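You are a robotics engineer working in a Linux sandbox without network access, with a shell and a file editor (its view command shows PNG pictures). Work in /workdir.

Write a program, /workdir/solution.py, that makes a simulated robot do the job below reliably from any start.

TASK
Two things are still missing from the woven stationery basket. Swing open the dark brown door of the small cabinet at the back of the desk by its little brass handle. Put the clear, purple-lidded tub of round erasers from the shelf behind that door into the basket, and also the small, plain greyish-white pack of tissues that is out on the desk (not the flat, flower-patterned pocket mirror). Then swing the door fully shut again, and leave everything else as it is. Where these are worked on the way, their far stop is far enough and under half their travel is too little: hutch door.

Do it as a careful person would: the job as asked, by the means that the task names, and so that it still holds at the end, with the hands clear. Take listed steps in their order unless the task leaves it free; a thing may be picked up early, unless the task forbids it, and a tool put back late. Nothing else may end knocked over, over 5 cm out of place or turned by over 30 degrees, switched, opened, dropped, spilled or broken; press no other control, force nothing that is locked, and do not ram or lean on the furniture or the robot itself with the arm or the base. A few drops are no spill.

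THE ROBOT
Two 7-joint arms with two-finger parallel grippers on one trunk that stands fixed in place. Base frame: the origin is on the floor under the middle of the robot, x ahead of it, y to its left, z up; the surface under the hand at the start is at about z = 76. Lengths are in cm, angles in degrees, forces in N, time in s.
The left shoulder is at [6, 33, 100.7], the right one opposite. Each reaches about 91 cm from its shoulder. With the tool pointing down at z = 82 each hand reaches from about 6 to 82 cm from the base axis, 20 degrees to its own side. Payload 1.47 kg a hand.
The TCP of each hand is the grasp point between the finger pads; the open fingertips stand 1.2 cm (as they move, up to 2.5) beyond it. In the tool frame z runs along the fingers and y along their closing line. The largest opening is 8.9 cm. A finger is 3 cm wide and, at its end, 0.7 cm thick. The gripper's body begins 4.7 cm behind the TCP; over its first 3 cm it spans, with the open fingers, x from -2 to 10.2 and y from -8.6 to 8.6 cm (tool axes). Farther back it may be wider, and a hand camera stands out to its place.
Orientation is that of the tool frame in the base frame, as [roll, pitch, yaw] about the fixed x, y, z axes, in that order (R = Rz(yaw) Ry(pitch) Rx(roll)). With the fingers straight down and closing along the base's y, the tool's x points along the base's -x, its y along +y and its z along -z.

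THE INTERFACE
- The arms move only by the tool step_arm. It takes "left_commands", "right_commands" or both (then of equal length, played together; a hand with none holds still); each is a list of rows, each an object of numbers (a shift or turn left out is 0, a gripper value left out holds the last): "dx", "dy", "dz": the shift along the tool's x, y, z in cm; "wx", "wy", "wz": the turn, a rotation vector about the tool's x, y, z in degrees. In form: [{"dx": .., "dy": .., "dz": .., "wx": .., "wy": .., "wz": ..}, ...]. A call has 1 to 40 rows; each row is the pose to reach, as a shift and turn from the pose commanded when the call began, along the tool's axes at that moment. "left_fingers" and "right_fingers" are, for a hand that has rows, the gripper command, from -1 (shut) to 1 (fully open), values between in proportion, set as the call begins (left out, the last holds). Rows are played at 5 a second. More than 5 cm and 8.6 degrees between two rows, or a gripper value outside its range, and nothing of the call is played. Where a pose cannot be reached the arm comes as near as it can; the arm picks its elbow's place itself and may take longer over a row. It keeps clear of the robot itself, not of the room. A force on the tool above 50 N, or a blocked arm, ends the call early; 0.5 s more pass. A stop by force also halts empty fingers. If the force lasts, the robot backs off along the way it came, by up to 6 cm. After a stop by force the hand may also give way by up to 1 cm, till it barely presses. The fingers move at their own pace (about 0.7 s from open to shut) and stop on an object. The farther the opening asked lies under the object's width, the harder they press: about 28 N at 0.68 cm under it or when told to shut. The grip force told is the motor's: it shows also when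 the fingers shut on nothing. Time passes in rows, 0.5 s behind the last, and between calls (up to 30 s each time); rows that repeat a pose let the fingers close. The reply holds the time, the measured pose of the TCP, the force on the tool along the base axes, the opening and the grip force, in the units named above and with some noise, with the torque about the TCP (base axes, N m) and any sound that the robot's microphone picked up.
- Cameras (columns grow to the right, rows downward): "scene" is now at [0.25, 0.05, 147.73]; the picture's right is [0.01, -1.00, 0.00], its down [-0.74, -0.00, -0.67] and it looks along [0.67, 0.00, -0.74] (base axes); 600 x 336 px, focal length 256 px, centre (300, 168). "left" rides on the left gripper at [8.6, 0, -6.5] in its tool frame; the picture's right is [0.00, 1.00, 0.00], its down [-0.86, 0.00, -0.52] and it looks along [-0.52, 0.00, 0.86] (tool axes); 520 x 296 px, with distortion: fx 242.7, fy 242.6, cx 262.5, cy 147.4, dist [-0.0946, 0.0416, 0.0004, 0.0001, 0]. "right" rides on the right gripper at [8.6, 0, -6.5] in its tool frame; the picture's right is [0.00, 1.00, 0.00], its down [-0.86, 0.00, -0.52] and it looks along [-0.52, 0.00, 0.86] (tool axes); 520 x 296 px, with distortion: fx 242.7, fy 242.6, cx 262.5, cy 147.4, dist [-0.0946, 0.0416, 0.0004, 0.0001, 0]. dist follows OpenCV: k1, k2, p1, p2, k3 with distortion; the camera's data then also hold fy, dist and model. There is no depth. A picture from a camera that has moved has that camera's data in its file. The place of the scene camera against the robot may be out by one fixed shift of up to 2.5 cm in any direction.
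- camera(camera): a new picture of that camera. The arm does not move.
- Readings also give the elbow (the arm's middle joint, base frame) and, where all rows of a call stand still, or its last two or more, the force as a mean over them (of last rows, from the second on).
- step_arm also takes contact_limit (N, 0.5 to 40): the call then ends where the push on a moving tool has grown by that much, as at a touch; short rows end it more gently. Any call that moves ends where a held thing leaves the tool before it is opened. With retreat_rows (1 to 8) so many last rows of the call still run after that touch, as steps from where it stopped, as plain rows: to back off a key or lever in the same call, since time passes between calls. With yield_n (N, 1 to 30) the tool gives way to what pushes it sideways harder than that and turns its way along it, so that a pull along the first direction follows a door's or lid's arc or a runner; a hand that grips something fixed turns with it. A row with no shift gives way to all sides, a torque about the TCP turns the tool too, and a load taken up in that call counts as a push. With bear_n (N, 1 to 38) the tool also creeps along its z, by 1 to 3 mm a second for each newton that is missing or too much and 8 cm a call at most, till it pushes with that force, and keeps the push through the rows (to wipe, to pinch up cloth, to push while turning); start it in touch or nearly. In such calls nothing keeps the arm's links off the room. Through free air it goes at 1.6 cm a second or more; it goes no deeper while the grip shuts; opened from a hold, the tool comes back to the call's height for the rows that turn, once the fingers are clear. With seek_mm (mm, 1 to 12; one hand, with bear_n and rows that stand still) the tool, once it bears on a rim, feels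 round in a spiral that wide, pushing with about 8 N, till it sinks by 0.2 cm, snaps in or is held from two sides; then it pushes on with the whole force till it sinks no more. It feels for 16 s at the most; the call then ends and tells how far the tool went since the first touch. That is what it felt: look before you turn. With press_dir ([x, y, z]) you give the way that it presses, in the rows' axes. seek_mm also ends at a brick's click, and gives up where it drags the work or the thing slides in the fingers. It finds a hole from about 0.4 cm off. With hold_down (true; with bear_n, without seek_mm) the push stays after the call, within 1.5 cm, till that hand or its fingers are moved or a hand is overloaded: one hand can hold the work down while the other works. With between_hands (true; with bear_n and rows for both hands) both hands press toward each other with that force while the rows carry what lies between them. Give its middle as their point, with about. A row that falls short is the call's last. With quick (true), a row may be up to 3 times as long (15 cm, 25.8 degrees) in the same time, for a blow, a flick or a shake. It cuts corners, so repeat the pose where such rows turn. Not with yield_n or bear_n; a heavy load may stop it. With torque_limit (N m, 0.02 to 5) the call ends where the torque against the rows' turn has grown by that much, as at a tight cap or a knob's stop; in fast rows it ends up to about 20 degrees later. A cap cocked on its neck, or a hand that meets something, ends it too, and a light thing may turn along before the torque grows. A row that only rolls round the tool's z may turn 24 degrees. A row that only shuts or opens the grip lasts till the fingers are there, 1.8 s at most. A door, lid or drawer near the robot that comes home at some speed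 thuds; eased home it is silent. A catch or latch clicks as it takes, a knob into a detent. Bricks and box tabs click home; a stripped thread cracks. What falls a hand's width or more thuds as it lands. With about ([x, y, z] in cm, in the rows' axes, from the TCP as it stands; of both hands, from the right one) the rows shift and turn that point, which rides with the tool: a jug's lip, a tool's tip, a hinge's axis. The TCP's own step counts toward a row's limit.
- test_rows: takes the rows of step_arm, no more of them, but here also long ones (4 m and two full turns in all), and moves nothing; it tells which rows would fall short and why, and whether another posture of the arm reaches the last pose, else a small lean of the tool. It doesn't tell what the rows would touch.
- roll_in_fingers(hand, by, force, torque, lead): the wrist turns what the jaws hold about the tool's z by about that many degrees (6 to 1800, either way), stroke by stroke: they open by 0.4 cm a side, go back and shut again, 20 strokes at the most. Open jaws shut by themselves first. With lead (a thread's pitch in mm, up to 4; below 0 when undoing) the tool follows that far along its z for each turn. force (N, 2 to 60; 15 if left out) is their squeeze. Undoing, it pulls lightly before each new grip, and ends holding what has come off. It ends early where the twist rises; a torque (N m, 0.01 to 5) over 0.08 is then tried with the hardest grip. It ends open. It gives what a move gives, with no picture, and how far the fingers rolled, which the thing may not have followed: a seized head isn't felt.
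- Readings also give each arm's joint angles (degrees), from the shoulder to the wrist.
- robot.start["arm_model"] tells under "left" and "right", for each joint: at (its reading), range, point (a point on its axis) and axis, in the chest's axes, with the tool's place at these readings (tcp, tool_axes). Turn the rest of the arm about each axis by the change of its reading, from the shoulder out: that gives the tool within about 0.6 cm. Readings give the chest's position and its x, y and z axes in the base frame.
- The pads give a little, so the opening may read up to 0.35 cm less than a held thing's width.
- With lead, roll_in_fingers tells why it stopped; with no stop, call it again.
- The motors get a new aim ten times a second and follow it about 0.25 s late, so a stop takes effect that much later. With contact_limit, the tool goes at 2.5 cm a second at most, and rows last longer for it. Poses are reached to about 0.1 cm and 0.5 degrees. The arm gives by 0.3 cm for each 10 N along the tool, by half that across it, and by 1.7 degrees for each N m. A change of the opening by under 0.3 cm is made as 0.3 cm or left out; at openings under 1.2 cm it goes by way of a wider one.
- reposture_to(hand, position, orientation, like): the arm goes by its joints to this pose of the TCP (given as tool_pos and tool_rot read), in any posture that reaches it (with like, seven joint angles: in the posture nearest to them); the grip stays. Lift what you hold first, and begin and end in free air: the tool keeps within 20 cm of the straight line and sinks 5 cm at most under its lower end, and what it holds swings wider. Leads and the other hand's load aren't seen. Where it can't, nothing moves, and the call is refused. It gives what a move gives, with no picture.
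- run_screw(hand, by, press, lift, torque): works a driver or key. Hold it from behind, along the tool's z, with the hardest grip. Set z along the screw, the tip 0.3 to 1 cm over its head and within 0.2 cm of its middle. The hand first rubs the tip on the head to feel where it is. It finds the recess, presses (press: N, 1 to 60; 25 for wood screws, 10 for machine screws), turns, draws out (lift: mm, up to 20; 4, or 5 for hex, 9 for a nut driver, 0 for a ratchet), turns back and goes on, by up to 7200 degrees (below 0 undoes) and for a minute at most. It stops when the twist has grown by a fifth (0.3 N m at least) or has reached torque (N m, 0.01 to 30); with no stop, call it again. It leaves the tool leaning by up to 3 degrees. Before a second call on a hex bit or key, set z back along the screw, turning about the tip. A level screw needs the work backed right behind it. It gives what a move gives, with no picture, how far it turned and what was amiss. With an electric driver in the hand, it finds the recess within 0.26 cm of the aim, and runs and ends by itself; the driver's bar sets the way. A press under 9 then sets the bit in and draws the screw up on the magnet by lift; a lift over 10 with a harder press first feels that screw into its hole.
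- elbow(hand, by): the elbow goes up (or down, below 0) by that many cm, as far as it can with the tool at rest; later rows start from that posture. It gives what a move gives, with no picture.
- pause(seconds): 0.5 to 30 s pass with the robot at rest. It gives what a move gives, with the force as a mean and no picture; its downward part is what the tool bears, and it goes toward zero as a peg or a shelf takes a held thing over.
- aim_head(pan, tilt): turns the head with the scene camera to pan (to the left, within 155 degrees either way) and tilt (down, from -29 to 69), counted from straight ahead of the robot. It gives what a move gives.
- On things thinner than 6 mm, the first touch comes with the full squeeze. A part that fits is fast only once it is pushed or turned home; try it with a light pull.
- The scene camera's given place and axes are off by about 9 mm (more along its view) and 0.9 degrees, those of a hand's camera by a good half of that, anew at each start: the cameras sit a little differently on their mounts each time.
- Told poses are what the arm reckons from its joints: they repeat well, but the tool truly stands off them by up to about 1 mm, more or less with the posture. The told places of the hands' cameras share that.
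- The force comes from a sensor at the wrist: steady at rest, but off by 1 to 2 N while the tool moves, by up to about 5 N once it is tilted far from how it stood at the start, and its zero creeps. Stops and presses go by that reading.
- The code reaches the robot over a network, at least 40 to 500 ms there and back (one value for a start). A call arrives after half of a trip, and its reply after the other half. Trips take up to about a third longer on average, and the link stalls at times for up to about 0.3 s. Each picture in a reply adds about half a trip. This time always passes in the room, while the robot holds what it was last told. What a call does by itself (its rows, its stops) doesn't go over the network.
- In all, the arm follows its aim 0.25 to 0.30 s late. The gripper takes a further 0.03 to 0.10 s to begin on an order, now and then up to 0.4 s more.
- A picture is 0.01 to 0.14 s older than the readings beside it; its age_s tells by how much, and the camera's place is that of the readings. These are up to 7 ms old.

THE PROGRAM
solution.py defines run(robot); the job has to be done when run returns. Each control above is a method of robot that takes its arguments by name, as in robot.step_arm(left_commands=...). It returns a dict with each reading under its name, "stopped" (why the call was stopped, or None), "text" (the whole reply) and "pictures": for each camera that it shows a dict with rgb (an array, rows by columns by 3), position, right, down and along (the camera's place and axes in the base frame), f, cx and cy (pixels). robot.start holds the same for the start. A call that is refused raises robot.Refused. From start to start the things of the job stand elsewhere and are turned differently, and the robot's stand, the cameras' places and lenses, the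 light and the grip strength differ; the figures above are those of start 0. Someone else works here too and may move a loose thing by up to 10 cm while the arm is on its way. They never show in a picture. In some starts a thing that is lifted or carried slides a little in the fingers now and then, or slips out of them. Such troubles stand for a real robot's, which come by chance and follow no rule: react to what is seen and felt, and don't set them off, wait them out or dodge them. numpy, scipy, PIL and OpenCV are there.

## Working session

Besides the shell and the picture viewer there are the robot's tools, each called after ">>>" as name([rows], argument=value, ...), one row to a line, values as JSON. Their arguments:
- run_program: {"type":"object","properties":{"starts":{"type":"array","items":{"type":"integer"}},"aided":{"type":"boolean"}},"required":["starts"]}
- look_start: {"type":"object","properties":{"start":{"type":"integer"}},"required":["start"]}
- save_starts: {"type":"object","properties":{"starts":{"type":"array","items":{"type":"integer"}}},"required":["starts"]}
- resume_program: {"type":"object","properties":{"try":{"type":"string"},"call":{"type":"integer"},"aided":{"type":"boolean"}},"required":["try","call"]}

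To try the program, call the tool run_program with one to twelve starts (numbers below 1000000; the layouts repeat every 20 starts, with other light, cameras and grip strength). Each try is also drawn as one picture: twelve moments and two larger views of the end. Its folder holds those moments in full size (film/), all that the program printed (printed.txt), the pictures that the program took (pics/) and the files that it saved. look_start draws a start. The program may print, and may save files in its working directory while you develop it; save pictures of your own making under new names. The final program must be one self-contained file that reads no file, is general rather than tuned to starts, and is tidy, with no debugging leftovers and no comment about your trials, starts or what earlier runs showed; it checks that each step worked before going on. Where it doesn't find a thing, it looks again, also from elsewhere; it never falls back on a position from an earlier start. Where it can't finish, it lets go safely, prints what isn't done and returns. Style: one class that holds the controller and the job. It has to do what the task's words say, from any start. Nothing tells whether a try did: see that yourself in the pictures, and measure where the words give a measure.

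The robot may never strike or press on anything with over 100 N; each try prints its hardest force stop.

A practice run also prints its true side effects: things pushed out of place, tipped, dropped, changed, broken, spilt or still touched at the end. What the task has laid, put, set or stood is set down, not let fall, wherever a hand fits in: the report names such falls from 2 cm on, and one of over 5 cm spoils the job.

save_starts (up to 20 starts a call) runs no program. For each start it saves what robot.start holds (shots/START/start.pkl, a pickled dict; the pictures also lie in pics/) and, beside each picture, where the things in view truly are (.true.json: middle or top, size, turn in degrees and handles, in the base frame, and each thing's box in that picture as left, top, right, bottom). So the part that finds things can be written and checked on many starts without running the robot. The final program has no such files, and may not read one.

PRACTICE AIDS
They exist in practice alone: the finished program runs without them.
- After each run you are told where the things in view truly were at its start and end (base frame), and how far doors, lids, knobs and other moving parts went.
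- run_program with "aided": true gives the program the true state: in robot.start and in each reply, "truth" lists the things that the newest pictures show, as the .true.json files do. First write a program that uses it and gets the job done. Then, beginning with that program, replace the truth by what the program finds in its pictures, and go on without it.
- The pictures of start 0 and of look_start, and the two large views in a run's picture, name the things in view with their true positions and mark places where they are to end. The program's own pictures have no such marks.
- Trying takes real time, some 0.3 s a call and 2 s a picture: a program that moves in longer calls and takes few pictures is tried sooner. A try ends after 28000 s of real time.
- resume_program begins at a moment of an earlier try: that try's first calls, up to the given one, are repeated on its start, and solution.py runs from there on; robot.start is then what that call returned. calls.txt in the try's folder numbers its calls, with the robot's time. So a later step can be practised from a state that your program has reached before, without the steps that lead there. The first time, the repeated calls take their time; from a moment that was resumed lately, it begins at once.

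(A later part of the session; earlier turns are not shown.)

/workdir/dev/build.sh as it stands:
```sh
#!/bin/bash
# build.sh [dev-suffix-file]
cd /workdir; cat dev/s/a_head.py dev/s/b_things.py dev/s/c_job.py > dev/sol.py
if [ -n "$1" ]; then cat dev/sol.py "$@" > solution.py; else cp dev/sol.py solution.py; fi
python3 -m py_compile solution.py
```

>>> run_program(starts=[32,41,56,58], aided=true)

```text
start 32: the program ran to its end; ended at 417 s after 170 calls; force stops 0; side effects: none; picture: runs/028_start32/film.png
truly, at the start (base frame, cm): hutch door middle [89.6, 11.0, 104.5], turned to 0.0 degrees (shut 0.0, open 100.0); woven basket middle [68.3, -20.6, 80.9], turned -90.0 degrees; mini tissue pack middle [39.3, 1.7, 79.7], turned -18.0 degrees
truly, at the end (base frame, cm): hutch door middle [89.6, 11.0, 104.5], turned to 0.0 degrees (shut 0.0, open 100.0); eraser tub middle [62.1, -32.4, 80.5], turned 148.0 degrees; woven basket middle [68.3, -20.6, 80.9], turned -90.0 degrees; mini tissue pack middle [68.9, -27.3, 81.8], turned 81.0 degrees
truly, parts that move: hutch door turns from 0 (shut) to 100 (open) degrees: 0 at the start, 0 to 98.9 on the way, 0 at the end; tomato gift tag turns from -40 (shut) to 40 (open) degrees: -0 at the start, -0 to -0 on the way, -0 at the end; biscuit clip lever turns from 0 (shut) to 16 (open) degrees: -0 at the start, -0 to -0 on the way, -0 at the end; lemon print bag clip lever turns from 0 (shut) to 20 (open) degrees: -0 at the start, -0 to -0 on the way, -0 at the end; grey floral bag clip lever turns from 0 (shut) to 20 (open) degrees: -0 at the start, -0 to -0 on the way, -0 at the end; correction tape supply reel turns from 0 (shut) to 360 (open) degrees: -0 at the start,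 -0 to -0 on the way, 0 at the end; blue pocket notebook cover turns from 0 (shut) to 175 (open) degrees: -0 at the start, -0 to -0 on the way, -0 at the end; rainbow pocket notebook cover turns from 0 (shut) to 175 (open) degrees: -0 at the start, -0 to -0 on the way, -0 at the end

start 41: the program ran to its end; ended at 393 s after 164 calls; force stops 0; side effects: none; picture: runs/028_start41/film.png
truly, at the start (base frame, cm): hutch door middle [89.6, 11.0, 104.5], turned to 0.0 degrees (shut 0.0, open 100.0); woven basket middle [68.3, -20.6, 80.9], turned -90.0 degrees; mini tissue pack middle [42.4, -0.1, 79.7], turned 3.0 degrees
truly, at the end (base frame, cm): hutch door middle [89.6, 11.0, 104.5], turned to 0.0 degrees (shut 0.0, open 100.0); eraser tub middle [61.9, -32.4, 80.5], turned 105.0 degrees; woven basket middle [68.3, -20.6, 80.9], turned -90.0 degrees; mini tissue pack middle [68.2, -27.4, 81.8], turned 80.0 degrees
truly, parts that move: hutch door turns from 0 (shut) to 100 (open) degrees: 0 at the start, 0 to 98.6 on the way, 0 at the end; tomato gift tag turns from -40 (shut) to 40 (open) degrees: -0 at the start, -0 to -0 on the way, -0 at the end; biscuit clip lever turns from 0 (shut) to 16 (open) degrees: -0 at the start, -0 to -0 on the way, -0 at the end; lemon print bag clip lever turns from 0 (shut) to 20 (open) degrees: -0 at the start, -0 to -0 on the way, -0 at the end; grey floral bag clip lever turns from 0 (shut) to 20 (open) degrees: -0 at the start, -0 to -0 on the way, -0 at the end; correction tape supply reel turns from 0 (shut) to 360 (open) degrees: -0 at the start, -0 to -0 on the way, 0 at the end; blue pocket notebook cover turns from 0 (shut) to 175 (open) degrees: -0 at the start, -0 to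 -0 on the way, -0 at the end; rainbow pocket notebook cover turns from 0 (shut) to 175 (open) degrees: -0 at the start, -0 to -0 on the way, -0 at the end

start 56: the program ran to its end; ended at 372 s after 168 calls; force stops 0; side effects: none; picture: runs/028_start56/film.png
truly, at the start (base frame, cm): hutch door middle [89.6, -9.0, 104.5], turned to 0.0 degrees (shut 0.0, open 100.0); woven basket middle [68.3, -40.6, 80.9], turned -90.0 degrees; mini tissue pack middle [34.7, -18.7, 79.7], turned -128.0 degrees
truly, at the end (base frame, cm): hutch door middle [89.6, -9.0, 104.5], turned to 0.0 degrees (shut 0.0, open 100.0); eraser tub middle [60.1, -52.6, 80.5], turned 120.0 degrees; woven basket middle [68.2, -40.6, 80.9], turned -90.0 degrees; mini tissue pack middle [68.7, -47.4, 81.8], turned 90.0 degrees
truly, parts that move: hutch door turns from 0 (shut) to 100 (open) degrees: 0 at the start, 0 to 86.3 on the way, 0 at the end; tomato gift tag turns from -40 (shut) to 40 (open) degrees: -0 at the start, -0 to -0 on the way, -0 at the end; lemon print bag clip lever turns from 0 (shut) to 20 (open) degrees: -0 at the start, -0 to -0 on the way, -0 at the end; correction tape supply reel turns from 0 (shut) to 360 (open) degrees: -0 at the start, -0 to -0 on the way, 0 at the end; biscuit clip lever turns from 0 (shut) to 16 (open) degrees: -0 at the start, -0 to -0 on the way, -0 at the end; grey floral bag clip lever turns from 0 (shut) to 20 (open) degrees: -0 at the start, -0 to -0 on the way, -0 at the end; blue pocket notebook cover turns from 0 (shut) to 175 (open) degrees: -0 at the start, -0 to -0 on the way, -0 at the end; rainbow pocket notebook cover turns from 0 (shut) to 175 (open) degrees: -0 at the start, -0 to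 -0 on the way, -0 at the end

start 58: the program ran to its end; ended at 371 s after 162 calls; force stops 0; side effects: none; picture: runs/028_start58/film.png
truly, at the start (base frame, cm): hutch door middle [89.6, 26.0, 104.5], turned to 0.0 degrees (shut 0.0, open 100.0); woven basket middle [68.3, -5.6, 80.9], turned -90.0 degrees; mini tissue pack middle [40.4, 13.4, 79.7], turned 15.0 degrees; long marker cap middle [57.1, -11.8, 77.5], turned 83.0 degrees
truly, at the end (base frame, cm): hutch door middle [89.6, 26.0, 104.5], turned to 0.0 degrees (shut 0.0, open 100.0); woven basket middle [68.3, -5.6, 80.9], turned -90.0 degrees; mini tissue pack middle [68.3, -12.5, 81.8], turned 90.0 degrees
truly, parts that move: hutch door turns from 0 (shut) to 100 (open) degrees: 0 at the start, 0 to 97.8 on the way, 0 at the end; tomato gift tag turns from -40 (shut) to 40 (open) degrees: -0 at the start, -0 to -0 on the way, -0 at the end; biscuit clip lever turns from 0 (shut) to 16 (open) degrees: -0 at the start, -0 to -0 on the way, -0 at the end; lemon print bag clip lever turns from 0 (shut) to 20 (open) degrees: -0 at the start, -0 to -0 on the way, -0 at the end; grey floral bag clip lever turns from 0 (shut) to 20 (open) degrees: -0 at the start, -0 to -0 on the way, -0 at the end; correction tape supply reel turns from 0 (shut) to 360 (open) degrees: -0 at the start, -0 to -0 on the way, 0 at the end; blue pocket notebook cover turns from 0 (shut) to 175 (open) degrees: -0 at the start, -0 to -0 on the way, -0 at the end; rainbow pocket notebook cover turns from 0 (shut) to 175 (open) degrees: -0 at the start, -0 to -0 on the way, -0 at the end
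```

```bash
cd /workdir && for s in 32 41 56 58; do echo "== $s"; grep -E "= plan_shelf|= plan_set_down|= set_down|!! |done|= carry|Traceback" runs/028_start$s/printed.txt | cut -c1-150 | sed 's/^ *//' | tr '\n' ';'; echo; grep "#pic" runs/028_start$s/printed.txt | grep -o "tub\[[^]]*\]" | uniq | tr '\n' ' '; echo; done; grep -n -A22 "put_in_basket" runs/028_start56/printed.txt | head -60 | cut -c1-210
```

```text
== 32
= plan_shelf (1.95,10,25);= plan_shelf (1.95,10,25);= plan_set_down ((([42.0, -10.0, 97.0],R(10,16))),([42.0, -10.0, 80.5],R(10,16)));= set_down True;= carry moved;= set_down True;= carry delivered;= set_down True;= carry delivered;All done.;
tub[94.0, 14.1, 97.0] tub[43.1, -10.0, 79.6] tub[62.1, -32.5, 93.9] tub[62.1, -32.4, 80.5] 
== 41
= plan_shelf (1.66,25,25);= plan_shelf (1.03,20,25);= plan_set_down ((([42.0, -10.0, 97.0],R(5,16))),([42.0, -10.0, 80.5],R(5,16)));= set_down True;= carry moved;= set_down True;= carry delivered;= set_down True;= carry delivered;All done.;
tub[94.0, 17.6, 97.0] tub[42.5, -9.9, 79.6] tub[62.0, -32.4, 94.0] tub[61.9, -32.4, 80.5] 
== 56
= plan_shelf (0.68,-15,25);= plan_shelf (1.08,-15,25);= plan_set_down ((([57.77, -12.79, 118.14],R(-15,10)),([42.0, 5.0, 97.0],R(-15,16))),([42.0, 5.0, 80.5],R(-15,16)));= set_down True;= carry moved;= set_down True;= carry delivered;= set_down True;= carry delivered;All done.;
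tub[94.0, -16.2, 97.0] tub[42.6, 5.0, 79.6] tub[60.1, -52.6, 93.7] tub[60.1, -52.6, 80.5] 
== 58
= plan_shelf (0.73,-30,25);= plan_shelf (0.61,-30,25);= plan_set_down ((([34.0, -20.0, 97.0],R(-105,16))),([34.0, -20.0, 80.5],R(-105,16)));= set_down True;= carry moved;= set_down True;= carry delivered;= set_down True;= carry delivered;All done.;
tub[94.0, 16.8, 97.0] tub[33.9, -20.7, 79.6] tub[61.4, -16.3, 93.8] tub[61.4, -16.4, 80.5] 
193:    put_in_basket(right)
194-      basket_pose(right)
195-      = basket_pose ([60.27, -52.52, 83.09],down-120)
196-       >227s r 32 [ 60.2 -52.5  96.4] q [-16, 21, -4, 90, 2, 69, 99] F [0, 0, 0] w4.93/19  
197-       #pic 22 right door[75.3, 2.8, 104.5]/84.4 tub[60.1, -52.6, 93.7]/120.0 basket[68.3, -40.6, 80.9]/-90.0 pack[34.7, -18.7, 79.7]/-128.0
198-      follow_basket(view)
199-      = follow_basket True
200-BASKET [68.31, -41.57, 76.0, -0.4] 1063
201-       >229s r 1 [ 60.2 -52.5  96.6] q [-16, 21, -4, 90, 2, 69, 100] F [0, 0, 0] w4.93/19  
202-      set_down(right,[60.23, -52.51, 83.09],down-120)
203-         >233s r 7 [ 60.2 -52.5  87.3] q [-16, 26, -4, 99, 2, 55, 98] F [0, 0, 0] w4.93/19  
204-         >239s r 39 [ 60.3 -52.5  83.2] q [-16, 29, -4, 101, 3, 50, 98] F [0, 0, 1] w4.93/19 STOP stopped in row 26 (right hand): the force on the tool changed by as much as was asked; the commanded pose no
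205-         >241s r 1 [ 60.2 -52.5  83.2] q [-16, 29, -4, 101, 3, 50, 98] F [2, 2, 1] w6.08/0  
206-         >243s r 6 [ 60.2 -52.5  89.6] q [-15, 24, -5, 97, 2, 59, 99] F [0, 0, 0] w6.11/0  
207-         >245s r 5 [ 60.2 -52.5 100. ] q [-15, 20, -6, 86, 2, 74, 99] F [0, 1, 0] w6.11/0  
208-      = set_down True
209-  = carry delivered
210-   >249s r 19 [ 44.5 -51.1 111.8] q [-20, -9, -6, 102, 0, 87, 5] F [0, 0, 0] w8.87/0  
211-   >254s r 20 [ 27.9 -46.1 115.8] q [-7, -40, -13, 118, -9, 102, -79] F [0, 0, 0] w8.87/0  
212-   >elbow [-27, -39, -2, 119, -1, 100, -89] 
213-   #pic 23 scene door[75.3, 2.8, 104.5]/84.4 tub[60.1, -52.6, 80.5]/120.0 basket[68.2, -40.6, 80.9]/-90.0 pack[34.7, -18.7, 79.7]/-128.0
214-   ~changes [[16.0, -42.0], [62.0, -55.0], [10.0, -53.0], [131.0, -23.0], [62.0, -121.0], [53.0, -95.0], [59.0, -123.0], [49.0, -100.0]]
215-= stow True
--
257:    put_in_basket(right)
258-      basket_pose(right)
259-      = basket_pose ([68.67, -47.97, 83.7],down180)
260-       >288s r 12 [ 55.1 -26.6 101.9] q [-13, 3, 18, 106, 5, 71, 111] F [0, 1, 0] w4.37/12  
261-       >291s r 12 [ 68.6 -47.9  96.4] q [-14, 36, 0, 67, 0, 77, 167] F [0, 1, 1] w4.37/12  
262-       #pic 27 right door[75.3, 2.8, 104.5]/84.4 tub[60.1, -52.6, 80.5]/120.0 basket[68.2, -40.6, 80.9]/-90.0 pack[68.8, -47.8, 93.9]/90.0
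263-      follow_basket(view)
264-      = follow_basket True
265-BASKET [68.14, -41.58, 76.0, -0.34] 1063
266-       >293s r 1 [ 68.5 -48.   96.2] q [-14, 37, 0, 66, 0, 78, 167] F [0, 1, 0] w4.37/11  
267-      set_down(right,[68.5, -47.98, 83.7],down180)
268-         >297s r 6 [ 68.5 -47.9  87.8] q [-14, 39, 1, 77, -1, 64, 167] F [0, 0, 0] w4.37/12  
269-         >302s r 39 [ 68.6 -48.   84.2] q [-14, 41, 1, 79, 0, 60, 167] F [0, 1, 1] w4.37/12 STOP stopped in row 24 (right hand): the force on the tool changed by as much as was asked; the commanded pose now
270-         >304s r 1 [ 68.6 -48.   84.2] q [-14, 41, 1, 79, 0, 60, 167] F [0, 1, 0] w6.29/0  
271-         >306s r 6 [ 68.5 -47.9  90.7] q [-13, 37, 0, 75, 0, 68, 167] F [0, 0, 0] w6.29/0  
272-         >307s r 4 [ 68.5 -48.   99.9] q [-13, 37, -1, 60, 1, 84, 167] F [0, 0, 0] w6.29/0  
273-      = set_down True
274-  = carry delivered
275-   >312s r 18 [ 56.  -50.5 110.8] q [-25, 12, 7, 80, -1, 89, 81] F [0, 0, 0] w8.87/0  
276-   >316s r 18 [ 41.8 -49.3 116.1] q [-31, -14, 6, 99, 0, 94, -5] F [0, 1, 0] w8.87/0  
277-   >321s r 18 [ 28.  -46.1 115.7] q [-16, -40, -8, 119, -5, 101, -83] F [0, 1, 0] w8.87/0  
278-   >elbow [-16, -40, -8, 119, -5, 101, -83] 
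279-   #pic 28 scene door[75.3, 2.8, 104.5]/84.4 tub[60.1, -52.6, 80.5]/120.0 basket[68.2, -40.6, 80.9]/-90.0 pack[68.7, -47.4, 81.8]/90.0
```

```bash
cd /workdir && dev/build.sh && awk 'length>120{print FILENAME":"FNR": "length}' solution.py; tail -4 solution.py
```

```text
def run(robot):
    BasketJob(robot).run()
```

>>> run_program(starts=[200018,200114,200209,200316,200405,200515,200612,200708,200817,200901,201013,201119])

```text
start 200018: the program ran to its end; ended at 346 s after 157 calls; force stops 0; side effects: none; picture: runs/029_start200018/film.png
truly, at the start (base frame, cm): hutch door middle [89.6, 26.0, 104.5], turned to 0.0 degrees (shut 0.0, open 100.0); woven basket middle [68.3, -5.6, 80.9], turned -90.0 degrees; mini tissue pack middle [40.4, 13.4, 79.7], turned 15.0 degrees
truly, at the end (base frame, cm): hutch door middle [89.6, 26.0, 104.5], turned to 0.0 degrees (shut 0.0, open 100.0); eraser tub middle [61.9, -17.7, 80.5], turned 30.0 degrees; woven basket middle [68.3, -5.6, 80.9], turned -90.0 degrees; mini tissue pack middle [68.5, -12.3, 81.8], turned 90.0 degrees
truly, parts that move: hutch door turns from 0 (shut) to 100 (open) degrees: 0 at the start, 0 to 98.2 on the way, 0 at the end; tomato gift tag turns from -40 (shut) to 40 (open) degrees: -0 at the start, -0 to -0 on the way, -0 at the end; tie-dye memo pad cover turns from 0 (shut) to 190 (open) degrees: -0 at the start, -0 to -0 on the way, -0 at the end; biscuit clip lever turns from 0 (shut) to 16 (open) degrees: -0 at the start, -0 to -0 on the way, -0 at the end; lemon print bag clip lever turns from 0 (shut) to 20 (open) degrees: -0 at the start, -0 to -0 on the way, -0 at the end; grey floral bag clip lever turns from 0 (shut) to 20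 (open) degrees: -0 at the start, -0 to -0 on the way, -0 at the end; correction tape supply reel turns from 0 (shut) to 360 (open) degrees: -0 at the start, -0 to -0 on the way, -0 at the end; blue pocket notebook cover turns from 0 (shut) to 175 (open) degrees: -0 at the start, -0 to -0 on the way, -0 at the end
All done.

start 200114: the program ran to its end; ended at 337 s after 159 calls; force stops 0; side effects: none; picture: runs/029_start200114/film.png
truly, at the start (base frame, cm): hutch door middle [89.6, 26.0, 104.5], turned to 0.0 degrees (shut 0.0, open 100.0); woven basket middle [68.3, -5.6, 80.9], turned -90.0 degrees; mini tissue pack middle [36.0, 15.4, 79.7], turned -137.0 degrees
truly, at the end (base frame, cm): hutch door middle [89.6, 26.0, 104.5], turned to 0.0 degrees (shut 0.0, open 100.0); eraser tub middle [61.9, -17.8, 80.5], turned 45.0 degrees; woven basket middle [68.3, -5.6, 80.9], turned -90.0 degrees; mini tissue pack middle [69.2, -14.2, 81.8], turned -90.0 degrees
truly, parts that move: hutch door turns from 0 (shut) to 100 (open) degrees: 0 at the start, 0 to 99.1 on the way, 0 at the end; tomato gift tag turns from -40 (shut) to 40 (open) degrees: -0 at the start, -0 to -0 on the way, -0 at the end; tie-dye memo pad cover turns from 0 (shut) to 190 (open) degrees: -0 at the start, -0 to -0 on the way, -0 at the end; biscuit clip lever turns from 0 (shut) to 16 (open) degrees: -0 at the start, -0 to -0 on the way, -0 at the end; lemon print bag clip lever turns from 0 (shut) to 20 (open) degrees: -0 at the start, -0 to -0 on the way, -0 at the end; grey floral bag clip lever turns from 0 (shut) to 20 (open) degrees: -0 at the start, -0 to -0 on the way, -0 at the end; correction tape supply reel turns from 0 (shut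) to 360 (open) degrees: -0 at the start, -0 to -0 on the way, -0 at the end; blue pocket notebook cover turns from 0 (shut) to 175 (open) degrees: -0 at the start, -0 to -0 on the way, -0 at the end
All done.

start 200209: the program ran to its end; ended at 330 s after 146 calls; force stops 0; side effects: none; picture: runs/029_start200209/film.png
truly, at the start (base frame, cm): hutch door middle [89.6, -9.0, 104.5], turned to 0.0 degrees (shut 0.0, open 100.0); woven basket middle [68.3, -40.6, 80.9], turned -90.0 degrees; mini tissue pack middle [41.5, -20.3, 79.7], turned -159.0 degrees
truly, at the end (base frame, cm): hutch door middle [89.6, -9.0, 104.5], turned to 0.0 degrees (shut 0.0, open 100.0); eraser tub middle [61.3, -52.2, 80.5], turned 134.0 degrees; woven basket middle [68.3, -40.6, 80.9], turned -90.0 degrees; mini tissue pack middle [68.7, -47.3, 81.8], turned 90.0 degrees
truly, parts that move: hutch door turns from 0 (shut) to 100 (open) degrees: 0 at the start, 0 to 87.3 on the way, 0 at the end; tomato gift tag turns from -40 (shut) to 40 (open) degrees: -0 at the start, -0 to -0 on the way, -0 at the end; lemon print bag clip lever turns from 0 (shut) to 20 (open) degrees: -0 at the start, -0 to -0 on the way, -0 at the end; biscuit clip lever turns from 0 (shut) to 16 (open) degrees: -0 at the start, -0 to -0 on the way, -0 at the end; grey floral bag clip lever turns from 0 (shut) to 20 (open) degrees: -0 at the start, -0 to -0 on the way, -0 at the end; correction tape supply reel turns from 0 (shut) to 360 (open) degrees: -0 at the start, -0 to -0 on the way, 0 at the end; blue pocket notebook cover turns from 0 (shut) to 175 (open) degrees: -0 at the start, -0 to -0 on the way, -0 at the end; rainbow pocket notebook cover turns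 from 0 (shut) to 175 (open) degrees: -0 at the start, -0 to -0 on the way, -0 at the end
All done.

start 200316: the program ran to its end; ended at 348 s after 147 calls; force stops 0; side effects: none; picture: runs/029_start200316/film.png
truly, at the start (base frame, cm): hutch door middle [89.6, -8.9, 104.5], turned to 0.0 degrees (shut 0.0, open 100.0); woven basket middle [68.3, -40.5, 80.9], turned -90.0 degrees; mini tissue pack middle [34.7, -18.7, 79.7], turned -128.0 degrees
truly, at the end (base frame, cm): hutch door middle [89.6, -8.9, 104.5], turned to 0.0 degrees (shut 0.0, open 100.0); eraser tub middle [61.8, -52.7, 80.5], turned 104.0 degrees; woven basket middle [68.3, -40.5, 80.9], turned -90.0 degrees; mini tissue pack middle [68.7, -46.6, 81.7], turned 101.0 degrees
truly, parts that move: hutch door turns from 0 (shut) to 100 (open) degrees: 0 at the start, 0 to 86.8 on the way, 0 at the end; tomato gift tag turns from -40 (shut) to 40 (open) degrees: -0 at the start, -0 to -0 on the way, -0 at the end; lemon print bag clip lever turns from 0 (shut) to 20 (open) degrees: -0 at the start, -0 to -0 on the way, -0 at the end; correction tape supply reel turns from 0 (shut) to 360 (open) degrees: -0 at the start, -0 to -0 on the way, -0 at the end; biscuit clip lever turns from 0 (shut) to 16 (open) degrees: -0 at the start, -0 to -0 on the way, -0 at the end; grey floral bag clip lever turns from 0 (shut) to 20 (open) degrees: -0 at the start, -0 to -0 on the way, -0 at the end; blue pocket notebook cover turns from 0 (shut) to 175 (open) degrees: -0 at the start, -0 to -0 on the way, -0 at the end; rainbow pocket notebook cover turns from 0 (shut) to 175 (open) degrees: -0 at the start, -0 to -0 on the way, -0 at the end
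All done.

start 200405: the program ran to its end; ended at 393 s after 163 calls; force stops 0; side effects: none; picture: runs/029_start200405/film.png
truly, at the start (base frame, cm): hutch door middle [89.6, 26.1, 104.5], turned to 0.0 degrees (shut 0.0, open 100.0); woven basket middle [68.3, -5.5, 80.9], turned -90.0 degrees; mini tissue pack middle [36.2, 14.0, 79.7], turned -48.0 degrees
truly, at the end (base frame, cm): hutch door middle [89.6, 26.1, 104.5], turned to 0.0 degrees (shut 0.0, open 100.0); eraser tub middle [61.7, -17.4, 80.5], turned 120.0 degrees; woven basket middle [68.3, -5.5, 80.9], turned -90.0 degrees; mini tissue pack middle [67.2, -12.0, 81.8], turned 90.0 degrees
truly, parts that move: hutch door turns from 0 (shut) to 100 (open) degrees: 0 at the start, 0 to 98.5 on the way, 0 at the end; tomato gift tag turns from -40 (shut) to 40 (open) degrees: -0 at the start, -0 to -0 on the way, -0 at the end; tie-dye memo pad cover turns from 0 (shut) to 190 (open) degrees: -0 at the start, -0 to -0 on the way, -0 at the end; biscuit clip lever turns from 0 (shut) to 16 (open) degrees: -0 at the start, -0 to -0 on the way, -0 at the end; lemon print bag clip lever turns from 0 (shut) to 20 (open) degrees: -0 at the start, -0 to -0 on the way, -0 at the end; grey floral bag clip lever turns from 0 (shut) to 20 (open) degrees: -0 at the start, -0 to -0 on the way, -0 at the end; correction tape supply reel turns from 0 (shut) to 360 (open) degrees: -0 at the start, -0 to -0 on the way, 0 at the end; blue pocket notebook cover turns from 0 (shut) to 175 (open) degrees: -0 at the start, -0 to -0 on the way, -0 at the end
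All done.

start 200515: the program ran to its end; ended at 345 s after 164 calls; force stops 0; side effects: none; picture: runs/029_start200515/film.png
truly, at the start (base frame, cm): hutch door middle [89.6, 26.0, 104.5], turned to 0.0 degrees (shut 0.0, open 100.0); woven basket middle [68.3, -5.6, 80.9], turned -90.0 degrees; mini tissue pack middle [38.0, 16.6, 79.7], turned -177.0 degrees
truly, at the end (base frame, cm): hutch door middle [89.6, 26.0, 104.5], turned to 0.0 degrees (shut 0.0, open 100.0); eraser tub middle [62.0, -17.3, 80.5], turned 165.0 degrees; woven basket middle [68.3, -5.6, 80.9], turned -90.0 degrees; mini tissue pack middle [68.9, -12.7, 81.8], turned -90.0 degrees
truly, parts that move: hutch door turns from 0 (shut) to 100 (open) degrees: 0 at the start, 0 to 98.4 on the way, 0 at the end; tomato gift tag turns from -40 (shut) to 40 (open) degrees: -0 at the start, -0 to -0 on the way, -0 at the end; lemon print bag clip lever turns from 0 (shut) to 20 (open) degrees: -0 at the start, -0 to -0 on the way, -0 at the end; biscuit clip lever turns from 0 (shut) to 16 (open) degrees: -0 at the start, -0 to -0 on the way, -0 at the end; grey floral bag clip lever turns from 0 (shut) to 20 (open) degrees: -0 at the start, -0 to -0 on the way, -0 at the end; correction tape supply reel turns from 0 (shut) to 360 (open) degrees: -0 at the start, -0 to -0 on the way, -0 at the end; blue pocket notebook cover turns from 0 (shut) to 175 (open) degrees: -0 at the start, -0 to -0 on the way, -0 at the end; rainbow pocket notebook cover turns from 0 (shut) to 175 (open) degrees: -0 at the start, -0 to -0 on the way, -0 at the end
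All done.

start 200612: the program ran to its end; ended at 401 s after 178 calls; force stops 0; side effects: none; picture: runs/029_start200612/film.png
truly, at the start (base frame, cm): hutch door middle [89.6, 11.0, 104.5], turned to 0.0 degrees (shut 0.0, open 100.0); woven basket middle [68.3, -20.6, 80.9], turned -90.0 degrees; mini tissue pack middle [39.3, 1.7, 79.7], turned -18.0 degrees
truly, at the end (base frame, cm): hutch door middle [89.6, 11.0, 104.5], turned to 0.0 degrees (shut 0.0, open 100.0); eraser tub middle [61.7, -32.6, 80.5], turned 122.0 degrees; woven basket middle [68.3, -20.6, 80.9], turned -90.0 degrees; mini tissue pack middle [69.2, -27.5, 81.8], turned 80.0 degrees
truly, parts that move: hutch door turns from 0 (shut) to 100 (open) degrees: 0 at the start, 0 to 98.9 on the way, 0 at the end; tomato gift tag turns from -40 (shut) to 40 (open) degrees: -0 at the start, -0 to -0 on the way, -0 at the end; lemon print bag clip lever turns from 0 (shut) to 20 (open) degrees: -0 at the start, -0 to -0 on the way, -0 at the end; biscuit clip lever turns from 0 (shut) to 16 (open) degrees: -0 at the start, -0 to -0 on the way, -0 at the end; grey floral bag clip lever turns from 0 (shut) to 20 (open) degrees: -0 at the start, -0 to -0 on the way, -0 at the end; correction tape supply reel turns from 0 (shut) to 360 (open) degrees: -0 at the start, -0 to -0 on the way, 0 at the end; blue pocket notebook cover turns from 0 (shut) to 175 (open) degrees: -0 at the start, -0 to -0 on the way, -0 at the end; rainbow pocket notebook cover turns from 0 (shut) to 175 (open) degrees: -0 at the start, -0 to -0 on the way, -0 at the end
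Eraser tub: the right hand lost what it held.
All done.

start 200708: the program ran to its end; ended at 371 s after 165 calls; force stops 0; side effects: none; picture: runs/029_start200708/film.png
truly, at the start (base frame, cm): hutch door middle [89.6, 21.0, 104.5], turned to 0.0 degrees (shut 0.0, open 100.0); woven basket middle [68.3, -10.6, 80.9], turned -90.0 degrees; mini tissue pack middle [38.1, 11.0, 79.7], turned 110.0 degrees
truly, at the end (base frame, cm): hutch door middle [89.6, 21.0, 104.5], turned to 0.0 degrees (shut 0.0, open 100.0); eraser tub middle [61.8, -22.8, 80.5], turned 118.0 degrees; woven basket middle [68.3, -10.6, 80.9], turned -90.0 degrees; mini tissue pack middle [69.1, -18.9, 81.8], turned -90.0 degrees
truly, parts that move: hutch door turns from 0 (shut) to 100 (open) degrees: 0 at the start, 0 to 97.9 on the way, 0 at the end; tomato gift tag turns from -40 (shut) to 40 (open) degrees: -0 at the start, -0 to -0 on the way, -0 at the end; biscuit clip lever turns from 0 (shut) to 16 (open) degrees: -0 at the start, -0 to -0 on the way, -0 at the end; lemon print bag clip lever turns from 0 (shut) to 20 (open) degrees: -0 at the start, -0 to -0 on the way, -0 at the end; grey floral bag clip lever turns from 0 (shut) to 20 (open) degrees: -0 at the start, -0 to -0 on the way, -0 at the end; correction tape supply reel turns from 0 (shut) to 360 (open) degrees: -0 at the start, -0 to -0 on the way, -0 at the end; blue pocket notebook cover turns from 0 (shut) to 175 (open) degrees: -0 at the start, -0 to -0 on the way, -0 at the end; rainbow pocket notebook cover turns from 0 (shut) to 175 (open) degrees: -0 at the start, -0 to -0 on the way, -0 at the end
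All done.

start 200817: the program ran to its end; ended at 338 s after 166 calls; force stops 0; side effects: none; picture: runs/029_start200817/film.png
truly, at the start (base frame, cm): hutch door middle [89.6, 21.1, 104.5], turned to 0.0 degrees (shut 0.0, open 100.0); woven basket middle [68.3, -10.5, 80.9], turned -90.0 degrees; mini tissue pack middle [36.5, 10.7, 79.7], turned -28.0 degrees
truly, at the end (base frame, cm): hutch door middle [89.6, 21.1, 104.5], turned to 0.0 degrees (shut 0.0, open 100.0); eraser tub middle [61.3, -21.4, 81.0], turned 127.0 degrees; woven basket middle [68.3, -10.5, 80.9], turned -90.0 degrees; mini tissue pack middle [69.8, -19.6, 81.8], turned 80.0 degrees
truly, parts that move: hutch door turns from 0 (shut) to 100 (open) degrees: 0 at the start, 0 to 98.6 on the way, 0 at the end; tomato gift tag turns from -40 (shut) to 40 (open) degrees: -0 at the start, -0 to -0 on the way, -0 at the end; tie-dye memo pad cover turns from 0 (shut) to 190 (open) degrees: -0 at the start, -0 to -0 on the way, -0 at the end; biscuit clip lever turns from 0 (shut) to 16 (open) degrees: -0 at the start, -0 to -0 on the way, -0 at the end; lemon print bag clip lever turns from 0 (shut) to 20 (open) degrees: -0 at the start, -0 to -0 on the way, -0 at the end; grey floral bag clip lever turns from 0 (shut) to 20 (open) degrees: -0 at the start, -0 to -0 on the way, -0 at the end; correction tape supply reel turns from 0 (shut) to 360 (open) degrees: -0 at the start, -0 to -0 on the way, 0 at the end; blue pocket notebook cover turns from 0 (shut) to 175 (open) degrees: -0 at the start, -0 to -0 on the way, -0 at the end
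All done.

start 200901: the program ran to its end; ended at 407 s after 173 calls; force stops 0; side effects: none; picture: runs/029_start200901/film.png
truly, at the start (base frame, cm): hutch door middle [89.6, 11.1, 104.5], turned to 0.0 degrees (shut 0.0, open 100.0); woven basket middle [68.3, -20.5, 80.9], turned -90.0 degrees; mini tissue pack middle [42.4, -0.1, 79.7], turned 3.0 degrees
truly, at the end (base frame, cm): hutch door middle [89.6, 11.1, 104.5], turned to 0.0 degrees (shut 0.0, open 100.0); eraser tub middle [62.2, -32.3, 80.5], turned 150.0 degrees; woven basket middle [68.3, -20.5, 80.9], turned -90.0 degrees; mini tissue pack middle [67.8, -27.1, 81.8], turned 80.0 degrees
truly, parts that move: hutch door turns from 0 (shut) to 100 (open) degrees: 0 at the start, 0 to 98.7 on the way, 0 at the end; tomato gift tag turns from -40 (shut) to 40 (open) degrees: -0 at the start, -0 to -0 on the way, -0 at the end; biscuit clip lever turns from 0 (shut) to 16 (open) degrees: -0 at the start, -0 to -0 on the way, -0 at the end; lemon print bag clip lever turns from 0 (shut) to 20 (open) degrees: -0 at the start, -0 to -0 on the way, -0 at the end; grey floral bag clip lever turns from 0 (shut) to 20 (open) degrees: -0 at the start, -0 to -0 on the way, -0 at the end; correction tape supply reel turns from 0 (shut) to 360 (open) degrees: -0 at the start, -0 to -0 on the way, 0 at the end; blue pocket notebook cover turns from 0 (shut) to 175 (open) degrees: -0 at the start, -0 to -0 on the way, -0 at the end; rainbow pocket notebook cover turns from 0 (shut) to 175 (open) degrees: -0 at the start, -0 to -0 on the way, -0 at the end
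All done.

start 201013: the program ran to its end; ended at 351 s after 167 calls; force stops 0; side effects: none; picture: runs/029_start201013/film.png
truly, at the start (base frame, cm): hutch door middle [89.6, 21.1, 104.5], turned to 0.0 degrees (shut 0.0, open 100.0); woven basket middle [68.3, -10.5, 80.9], turned -90.0 degrees; mini tissue pack middle [44.7, 10.6, 79.7], turned 145.0 degrees
truly, at the end (base frame, cm): hutch door middle [89.6, 21.1, 104.5], turned to 0.0 degrees (shut 0.0, open 100.0); eraser tub middle [61.6, -22.5, 80.5], turned 121.0 degrees; woven basket middle [68.3, -10.5, 80.9], turned -90.0 degrees; mini tissue pack middle [68.3, -17.4, 81.8], turned -90.0 degrees
truly, parts that move: hutch door turns from 0 (shut) to 100 (open) degrees: 0 at the start, 0 to 98.4 on the way, 0 at the end; tomato gift tag turns from -40 (shut) to 40 (open) degrees: -0 at the start, -0 to -0 on the way, -0 at the end; lemon print bag clip lever turns from 0 (shut) to 20 (open) degrees: -0 at the start, -0 to -0 on the way, -0 at the end; biscuit clip lever turns from 0 (shut) to 16 (open) degrees: -0 at the start, -0 to -0 on the way, -0 at the end; grey floral bag clip lever turns from 0 (shut) to 20 (open) degrees: -0 at the start, -0 to -0 on the way, -0 at the end; correction tape supply reel turns from 0 (shut) to 360 (open) degrees: -0 at the start, -0 to -0 on the way, -0 at the end; blue pocket notebook cover turns from 0 (shut) to 175 (open) degrees: -0 at the start, -0 to -0 on the way, -0 at the end; rainbow pocket notebook cover turns from 0 (shut) to 175 (open) degrees: -0 at the start, -0 to -0 on the way, -0 at the end
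All done.

start 201119: the program ran to its end; ended at 344 s after 166 calls; force stops 0; side effects: none; picture: runs/029_start201119/film.png
truly, at the start (base frame, cm): hutch door middle [89.6, 16.0, 104.5], turned to 0.0 degrees (shut 0.0, open 100.0); woven basket middle [68.3, -15.6, 80.9], turned -90.0 degrees; mini tissue pack middle [30.1, 3.9, 79.7], turned 172.0 degrees
truly, at the end (base frame, cm): hutch door middle [89.6, 16.0, 104.5], turned to 0.0 degrees (shut 0.0, open 100.0); eraser tub middle [61.8, -27.4, 80.5], turned 133.0 degrees; woven basket middle [68.3, -15.6, 80.9], turned -90.0 degrees; mini tissue pack middle [68.6, -22.3, 81.8], turned -100.0 degrees
truly, parts that move: hutch door turns from 0 (shut) to 100 (open) degrees: 0 at the start, 0 to 98.2 on the way, 0 at the end; tomato gift tag turns from -40 (shut) to 40 (open) degrees: -0 at the start, -0 to -0 on the way, -0 at the end; lemon print bag clip lever turns from 0 (shut) to 20 (open) degrees: -0 at the start, -0 to -0 on the way, -0 at the end; biscuit clip lever turns from 0 (shut) to 16 (open) degrees: -0 at the start, -0 to -0 on the way, -0 at the end; grey floral bag clip lever turns from 0 (shut) to 20 (open) degrees: -0 at the start, -0 to -0 on the way, -0 at the end; correction tape supply reel turns from 0 (shut) to 360 (open) degrees: -0 at the start, -0 to -0 on the way, 0 at the end; blue pocket notebook cover turns from 0 (shut) to 175 (open) degrees: -0 at the start, -0 to -0 on the way, -0 at the end; rainbow pocket notebook cover turns from 0 (shut) to 175 (open) degrees: -0 at the start, -0 to -0 on the way, -0 at the end
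All done.
```

```bash
cd /workdir && ls && wc -l solution.py && md5sum solution.py && sed -n 1,140p solution.py
```

```text
__pycache__
dev
pics
runs
shots
solution.py
start0
summ.py
1240 solution.py
07a80fd2ffd8b37266c65269c2476cd7  solution.py
"""Opens the hutch, puts the eraser tub and the tissue pack into the basket and shuts the hutch.

Lengths are in cm, angles in degrees and forces in N, in the robot's base frame. The pose of a
thing is (x, y, z, yaw); the pose of a tool is a position and a rotation matrix.
"""
import itertools
from collections import namedtuple
from contextlib import suppress

import cv2
import numpy as np
from scipy import ndimage
from scipy.optimize import least_squares, minimize
from scipy.spatial.transform import Rotation

DESK = 76.0
DESK_FRONT = 19.5
UP = np.array([0.0, 0.0, 1.0])
SIDE = {'left': 1, 'right': -1}
OPEN = 8.9
ARM_RADIUS = 4.6
CAMERA_PLACE = np.array([8.6, 0.0, -6.5])
CAMERA_AXIS = np.array([-0.516, 0.0, 0.856])


# ---------------------------------------------------------------- geometry

def wrap(angle):
    return (angle + 180) % 360 - 180


def spin(yaw):
    return Rotation.from_euler('z', yaw, degrees=True).as_matrix()


def heading(yaw):
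    return spin(yaw)[:, 0]


def direction(vector):
    return np.degrees(np.arctan2(vector[1], vector[0]))


def apart(a, b):
    """Distance in plan view."""
    return np.linalg.norm(np.asarray(a)[..., :2] - np.asarray(b)[..., :2], axis=-1)


def tool(yaw, pitch, roll=0):
    """Tool axes with the fingers along yaw, pitched down; without roll the camera is on top."""
    return Rotation.from_euler('ZYZ', [yaw + 180, -90 - pitch, roll], degrees=True).as_matrix()


def grid(*values):
    """All combinations of the given values or arrays of values, one to a row."""
    return np.stack(np.meshgrid(*values, indexing='ij'), -1).reshape(-1, len(values)).astype(float)


def span(middle, reach, step):
    return middle + step * np.arange(-round(reach / step), round(reach / step) + 1)


def ring(radius, z, count=32):
    angle = np.linspace(0, 2 * np.pi, count, endpoint=False)
    return np.c_[radius * np.cos(angle), radius * np.sin(angle), np.full(count, z)]


def rounded_box(size, radius):
    """Points on a box that hangs under the origin."""
    signs = grid([-1, 1], [-1, 1], [-1, 1])
    ball = grid([0, 1], [0, 1], [0, 1])[1:]
    ball *= radius / np.linalg.norm(ball, axis=1, keepdims=True)
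    corners = signs[:, None] * (np.array(size) / 2 - radius + ball)
    return corners.reshape(-1, 3) - UP * size[2] / 2


def placed(points, pose):
    """Points of a thing in the base frame, for one pose or for an array of poses."""
    pose = np.asarray(pose, float)
    return pose[..., None, :3] + np.atleast_2d(points) @ np.swapaxes(spin(pose[..., 3]), -1, -2)


def local(points, pose):
    return (np.asarray(points)[..., :3] - pose[:3]) @ spin(pose[3])


def box_distance(points, low, high):
    outside = np.maximum(np.subtract(low, points), np.subtract(points, high))
    return np.linalg.norm(np.maximum(outside, 0), axis=-1) + np.minimum(outside.max(-1), 0)


def turn_between(first, second):
    """The turn from one set of axes to another, as a rotation vector in the first."""
    return Rotation.from_matrix(first.T @ second).as_rotvec(degrees=True)


def interpolate(way, step, turn):
    """Tool poses after the first of way, at most step cm and turn degrees apart."""
    poses = []
    for (start, axes), (end, end_axes) in zip(way, way[1:]):
        rotation = turn_between(axes, end_axes)
        count = int(max(np.linalg.norm(end - start) / step, np.linalg.norm(rotation) / turn)) + 1
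        poses += [(start + (end - start) * share, axes @ cv2.Rodrigues(np.radians(rotation) * share)[0])
                  for share in np.arange(1, count + 1) / count]
    return poses


def rows(start, poses):
    """Tool poses as the rows of a call that begins at the pose start."""
    position, axes = start
    return [dict(zip(('dx', 'dy', 'dz', 'wx', 'wy', 'wz'),
                     np.r_[(end - position) @ axes, turn_between(axes, end_axes)].tolist()))
            for end, end_axes in poses]


# ---------------------------------------------------------------- arms

Chain = namedtuple('Chain', 'side zero limits points axes tcp tool')


def chain_of(start, hand):
    model, chest = start['arm_model'][hand], np.array(start['chest position'])
    axes = np.array(model['axis'], float)
    return Chain(SIDE[hand], np.array(model['at']), np.array(model['range']), model['point'] + chest,
                 axes / np.linalg.norm(axes, axis=1, keepdims=True), model['tcp'] + chest,
                 Rotation.from_matrix(np.transpose(model['tool_axes'])).as_matrix())


def forward(chain, joints):
    """The tool's position and axes, and for each joint a point on its axis and that axis."""
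    turn, shift, points, axes = np.eye(3), np.zeros(3), [], []
    for point, axis, angle in zip(chain.points, chain.axes, np.radians(joints - chain.zero)):
        points.append(turn @ point + shift)
        axes.append(turn @ axis)
        step = cv2.Rodrigues(axis * angle)[0]
        shift, turn = shift + turn @ (point - step @ point), turn @ step
    return turn @ chain.tcp + shift, turn @ chain.tool, np.array(points), np.array(axes)


def misfit(chain, joints, position, axes):
```

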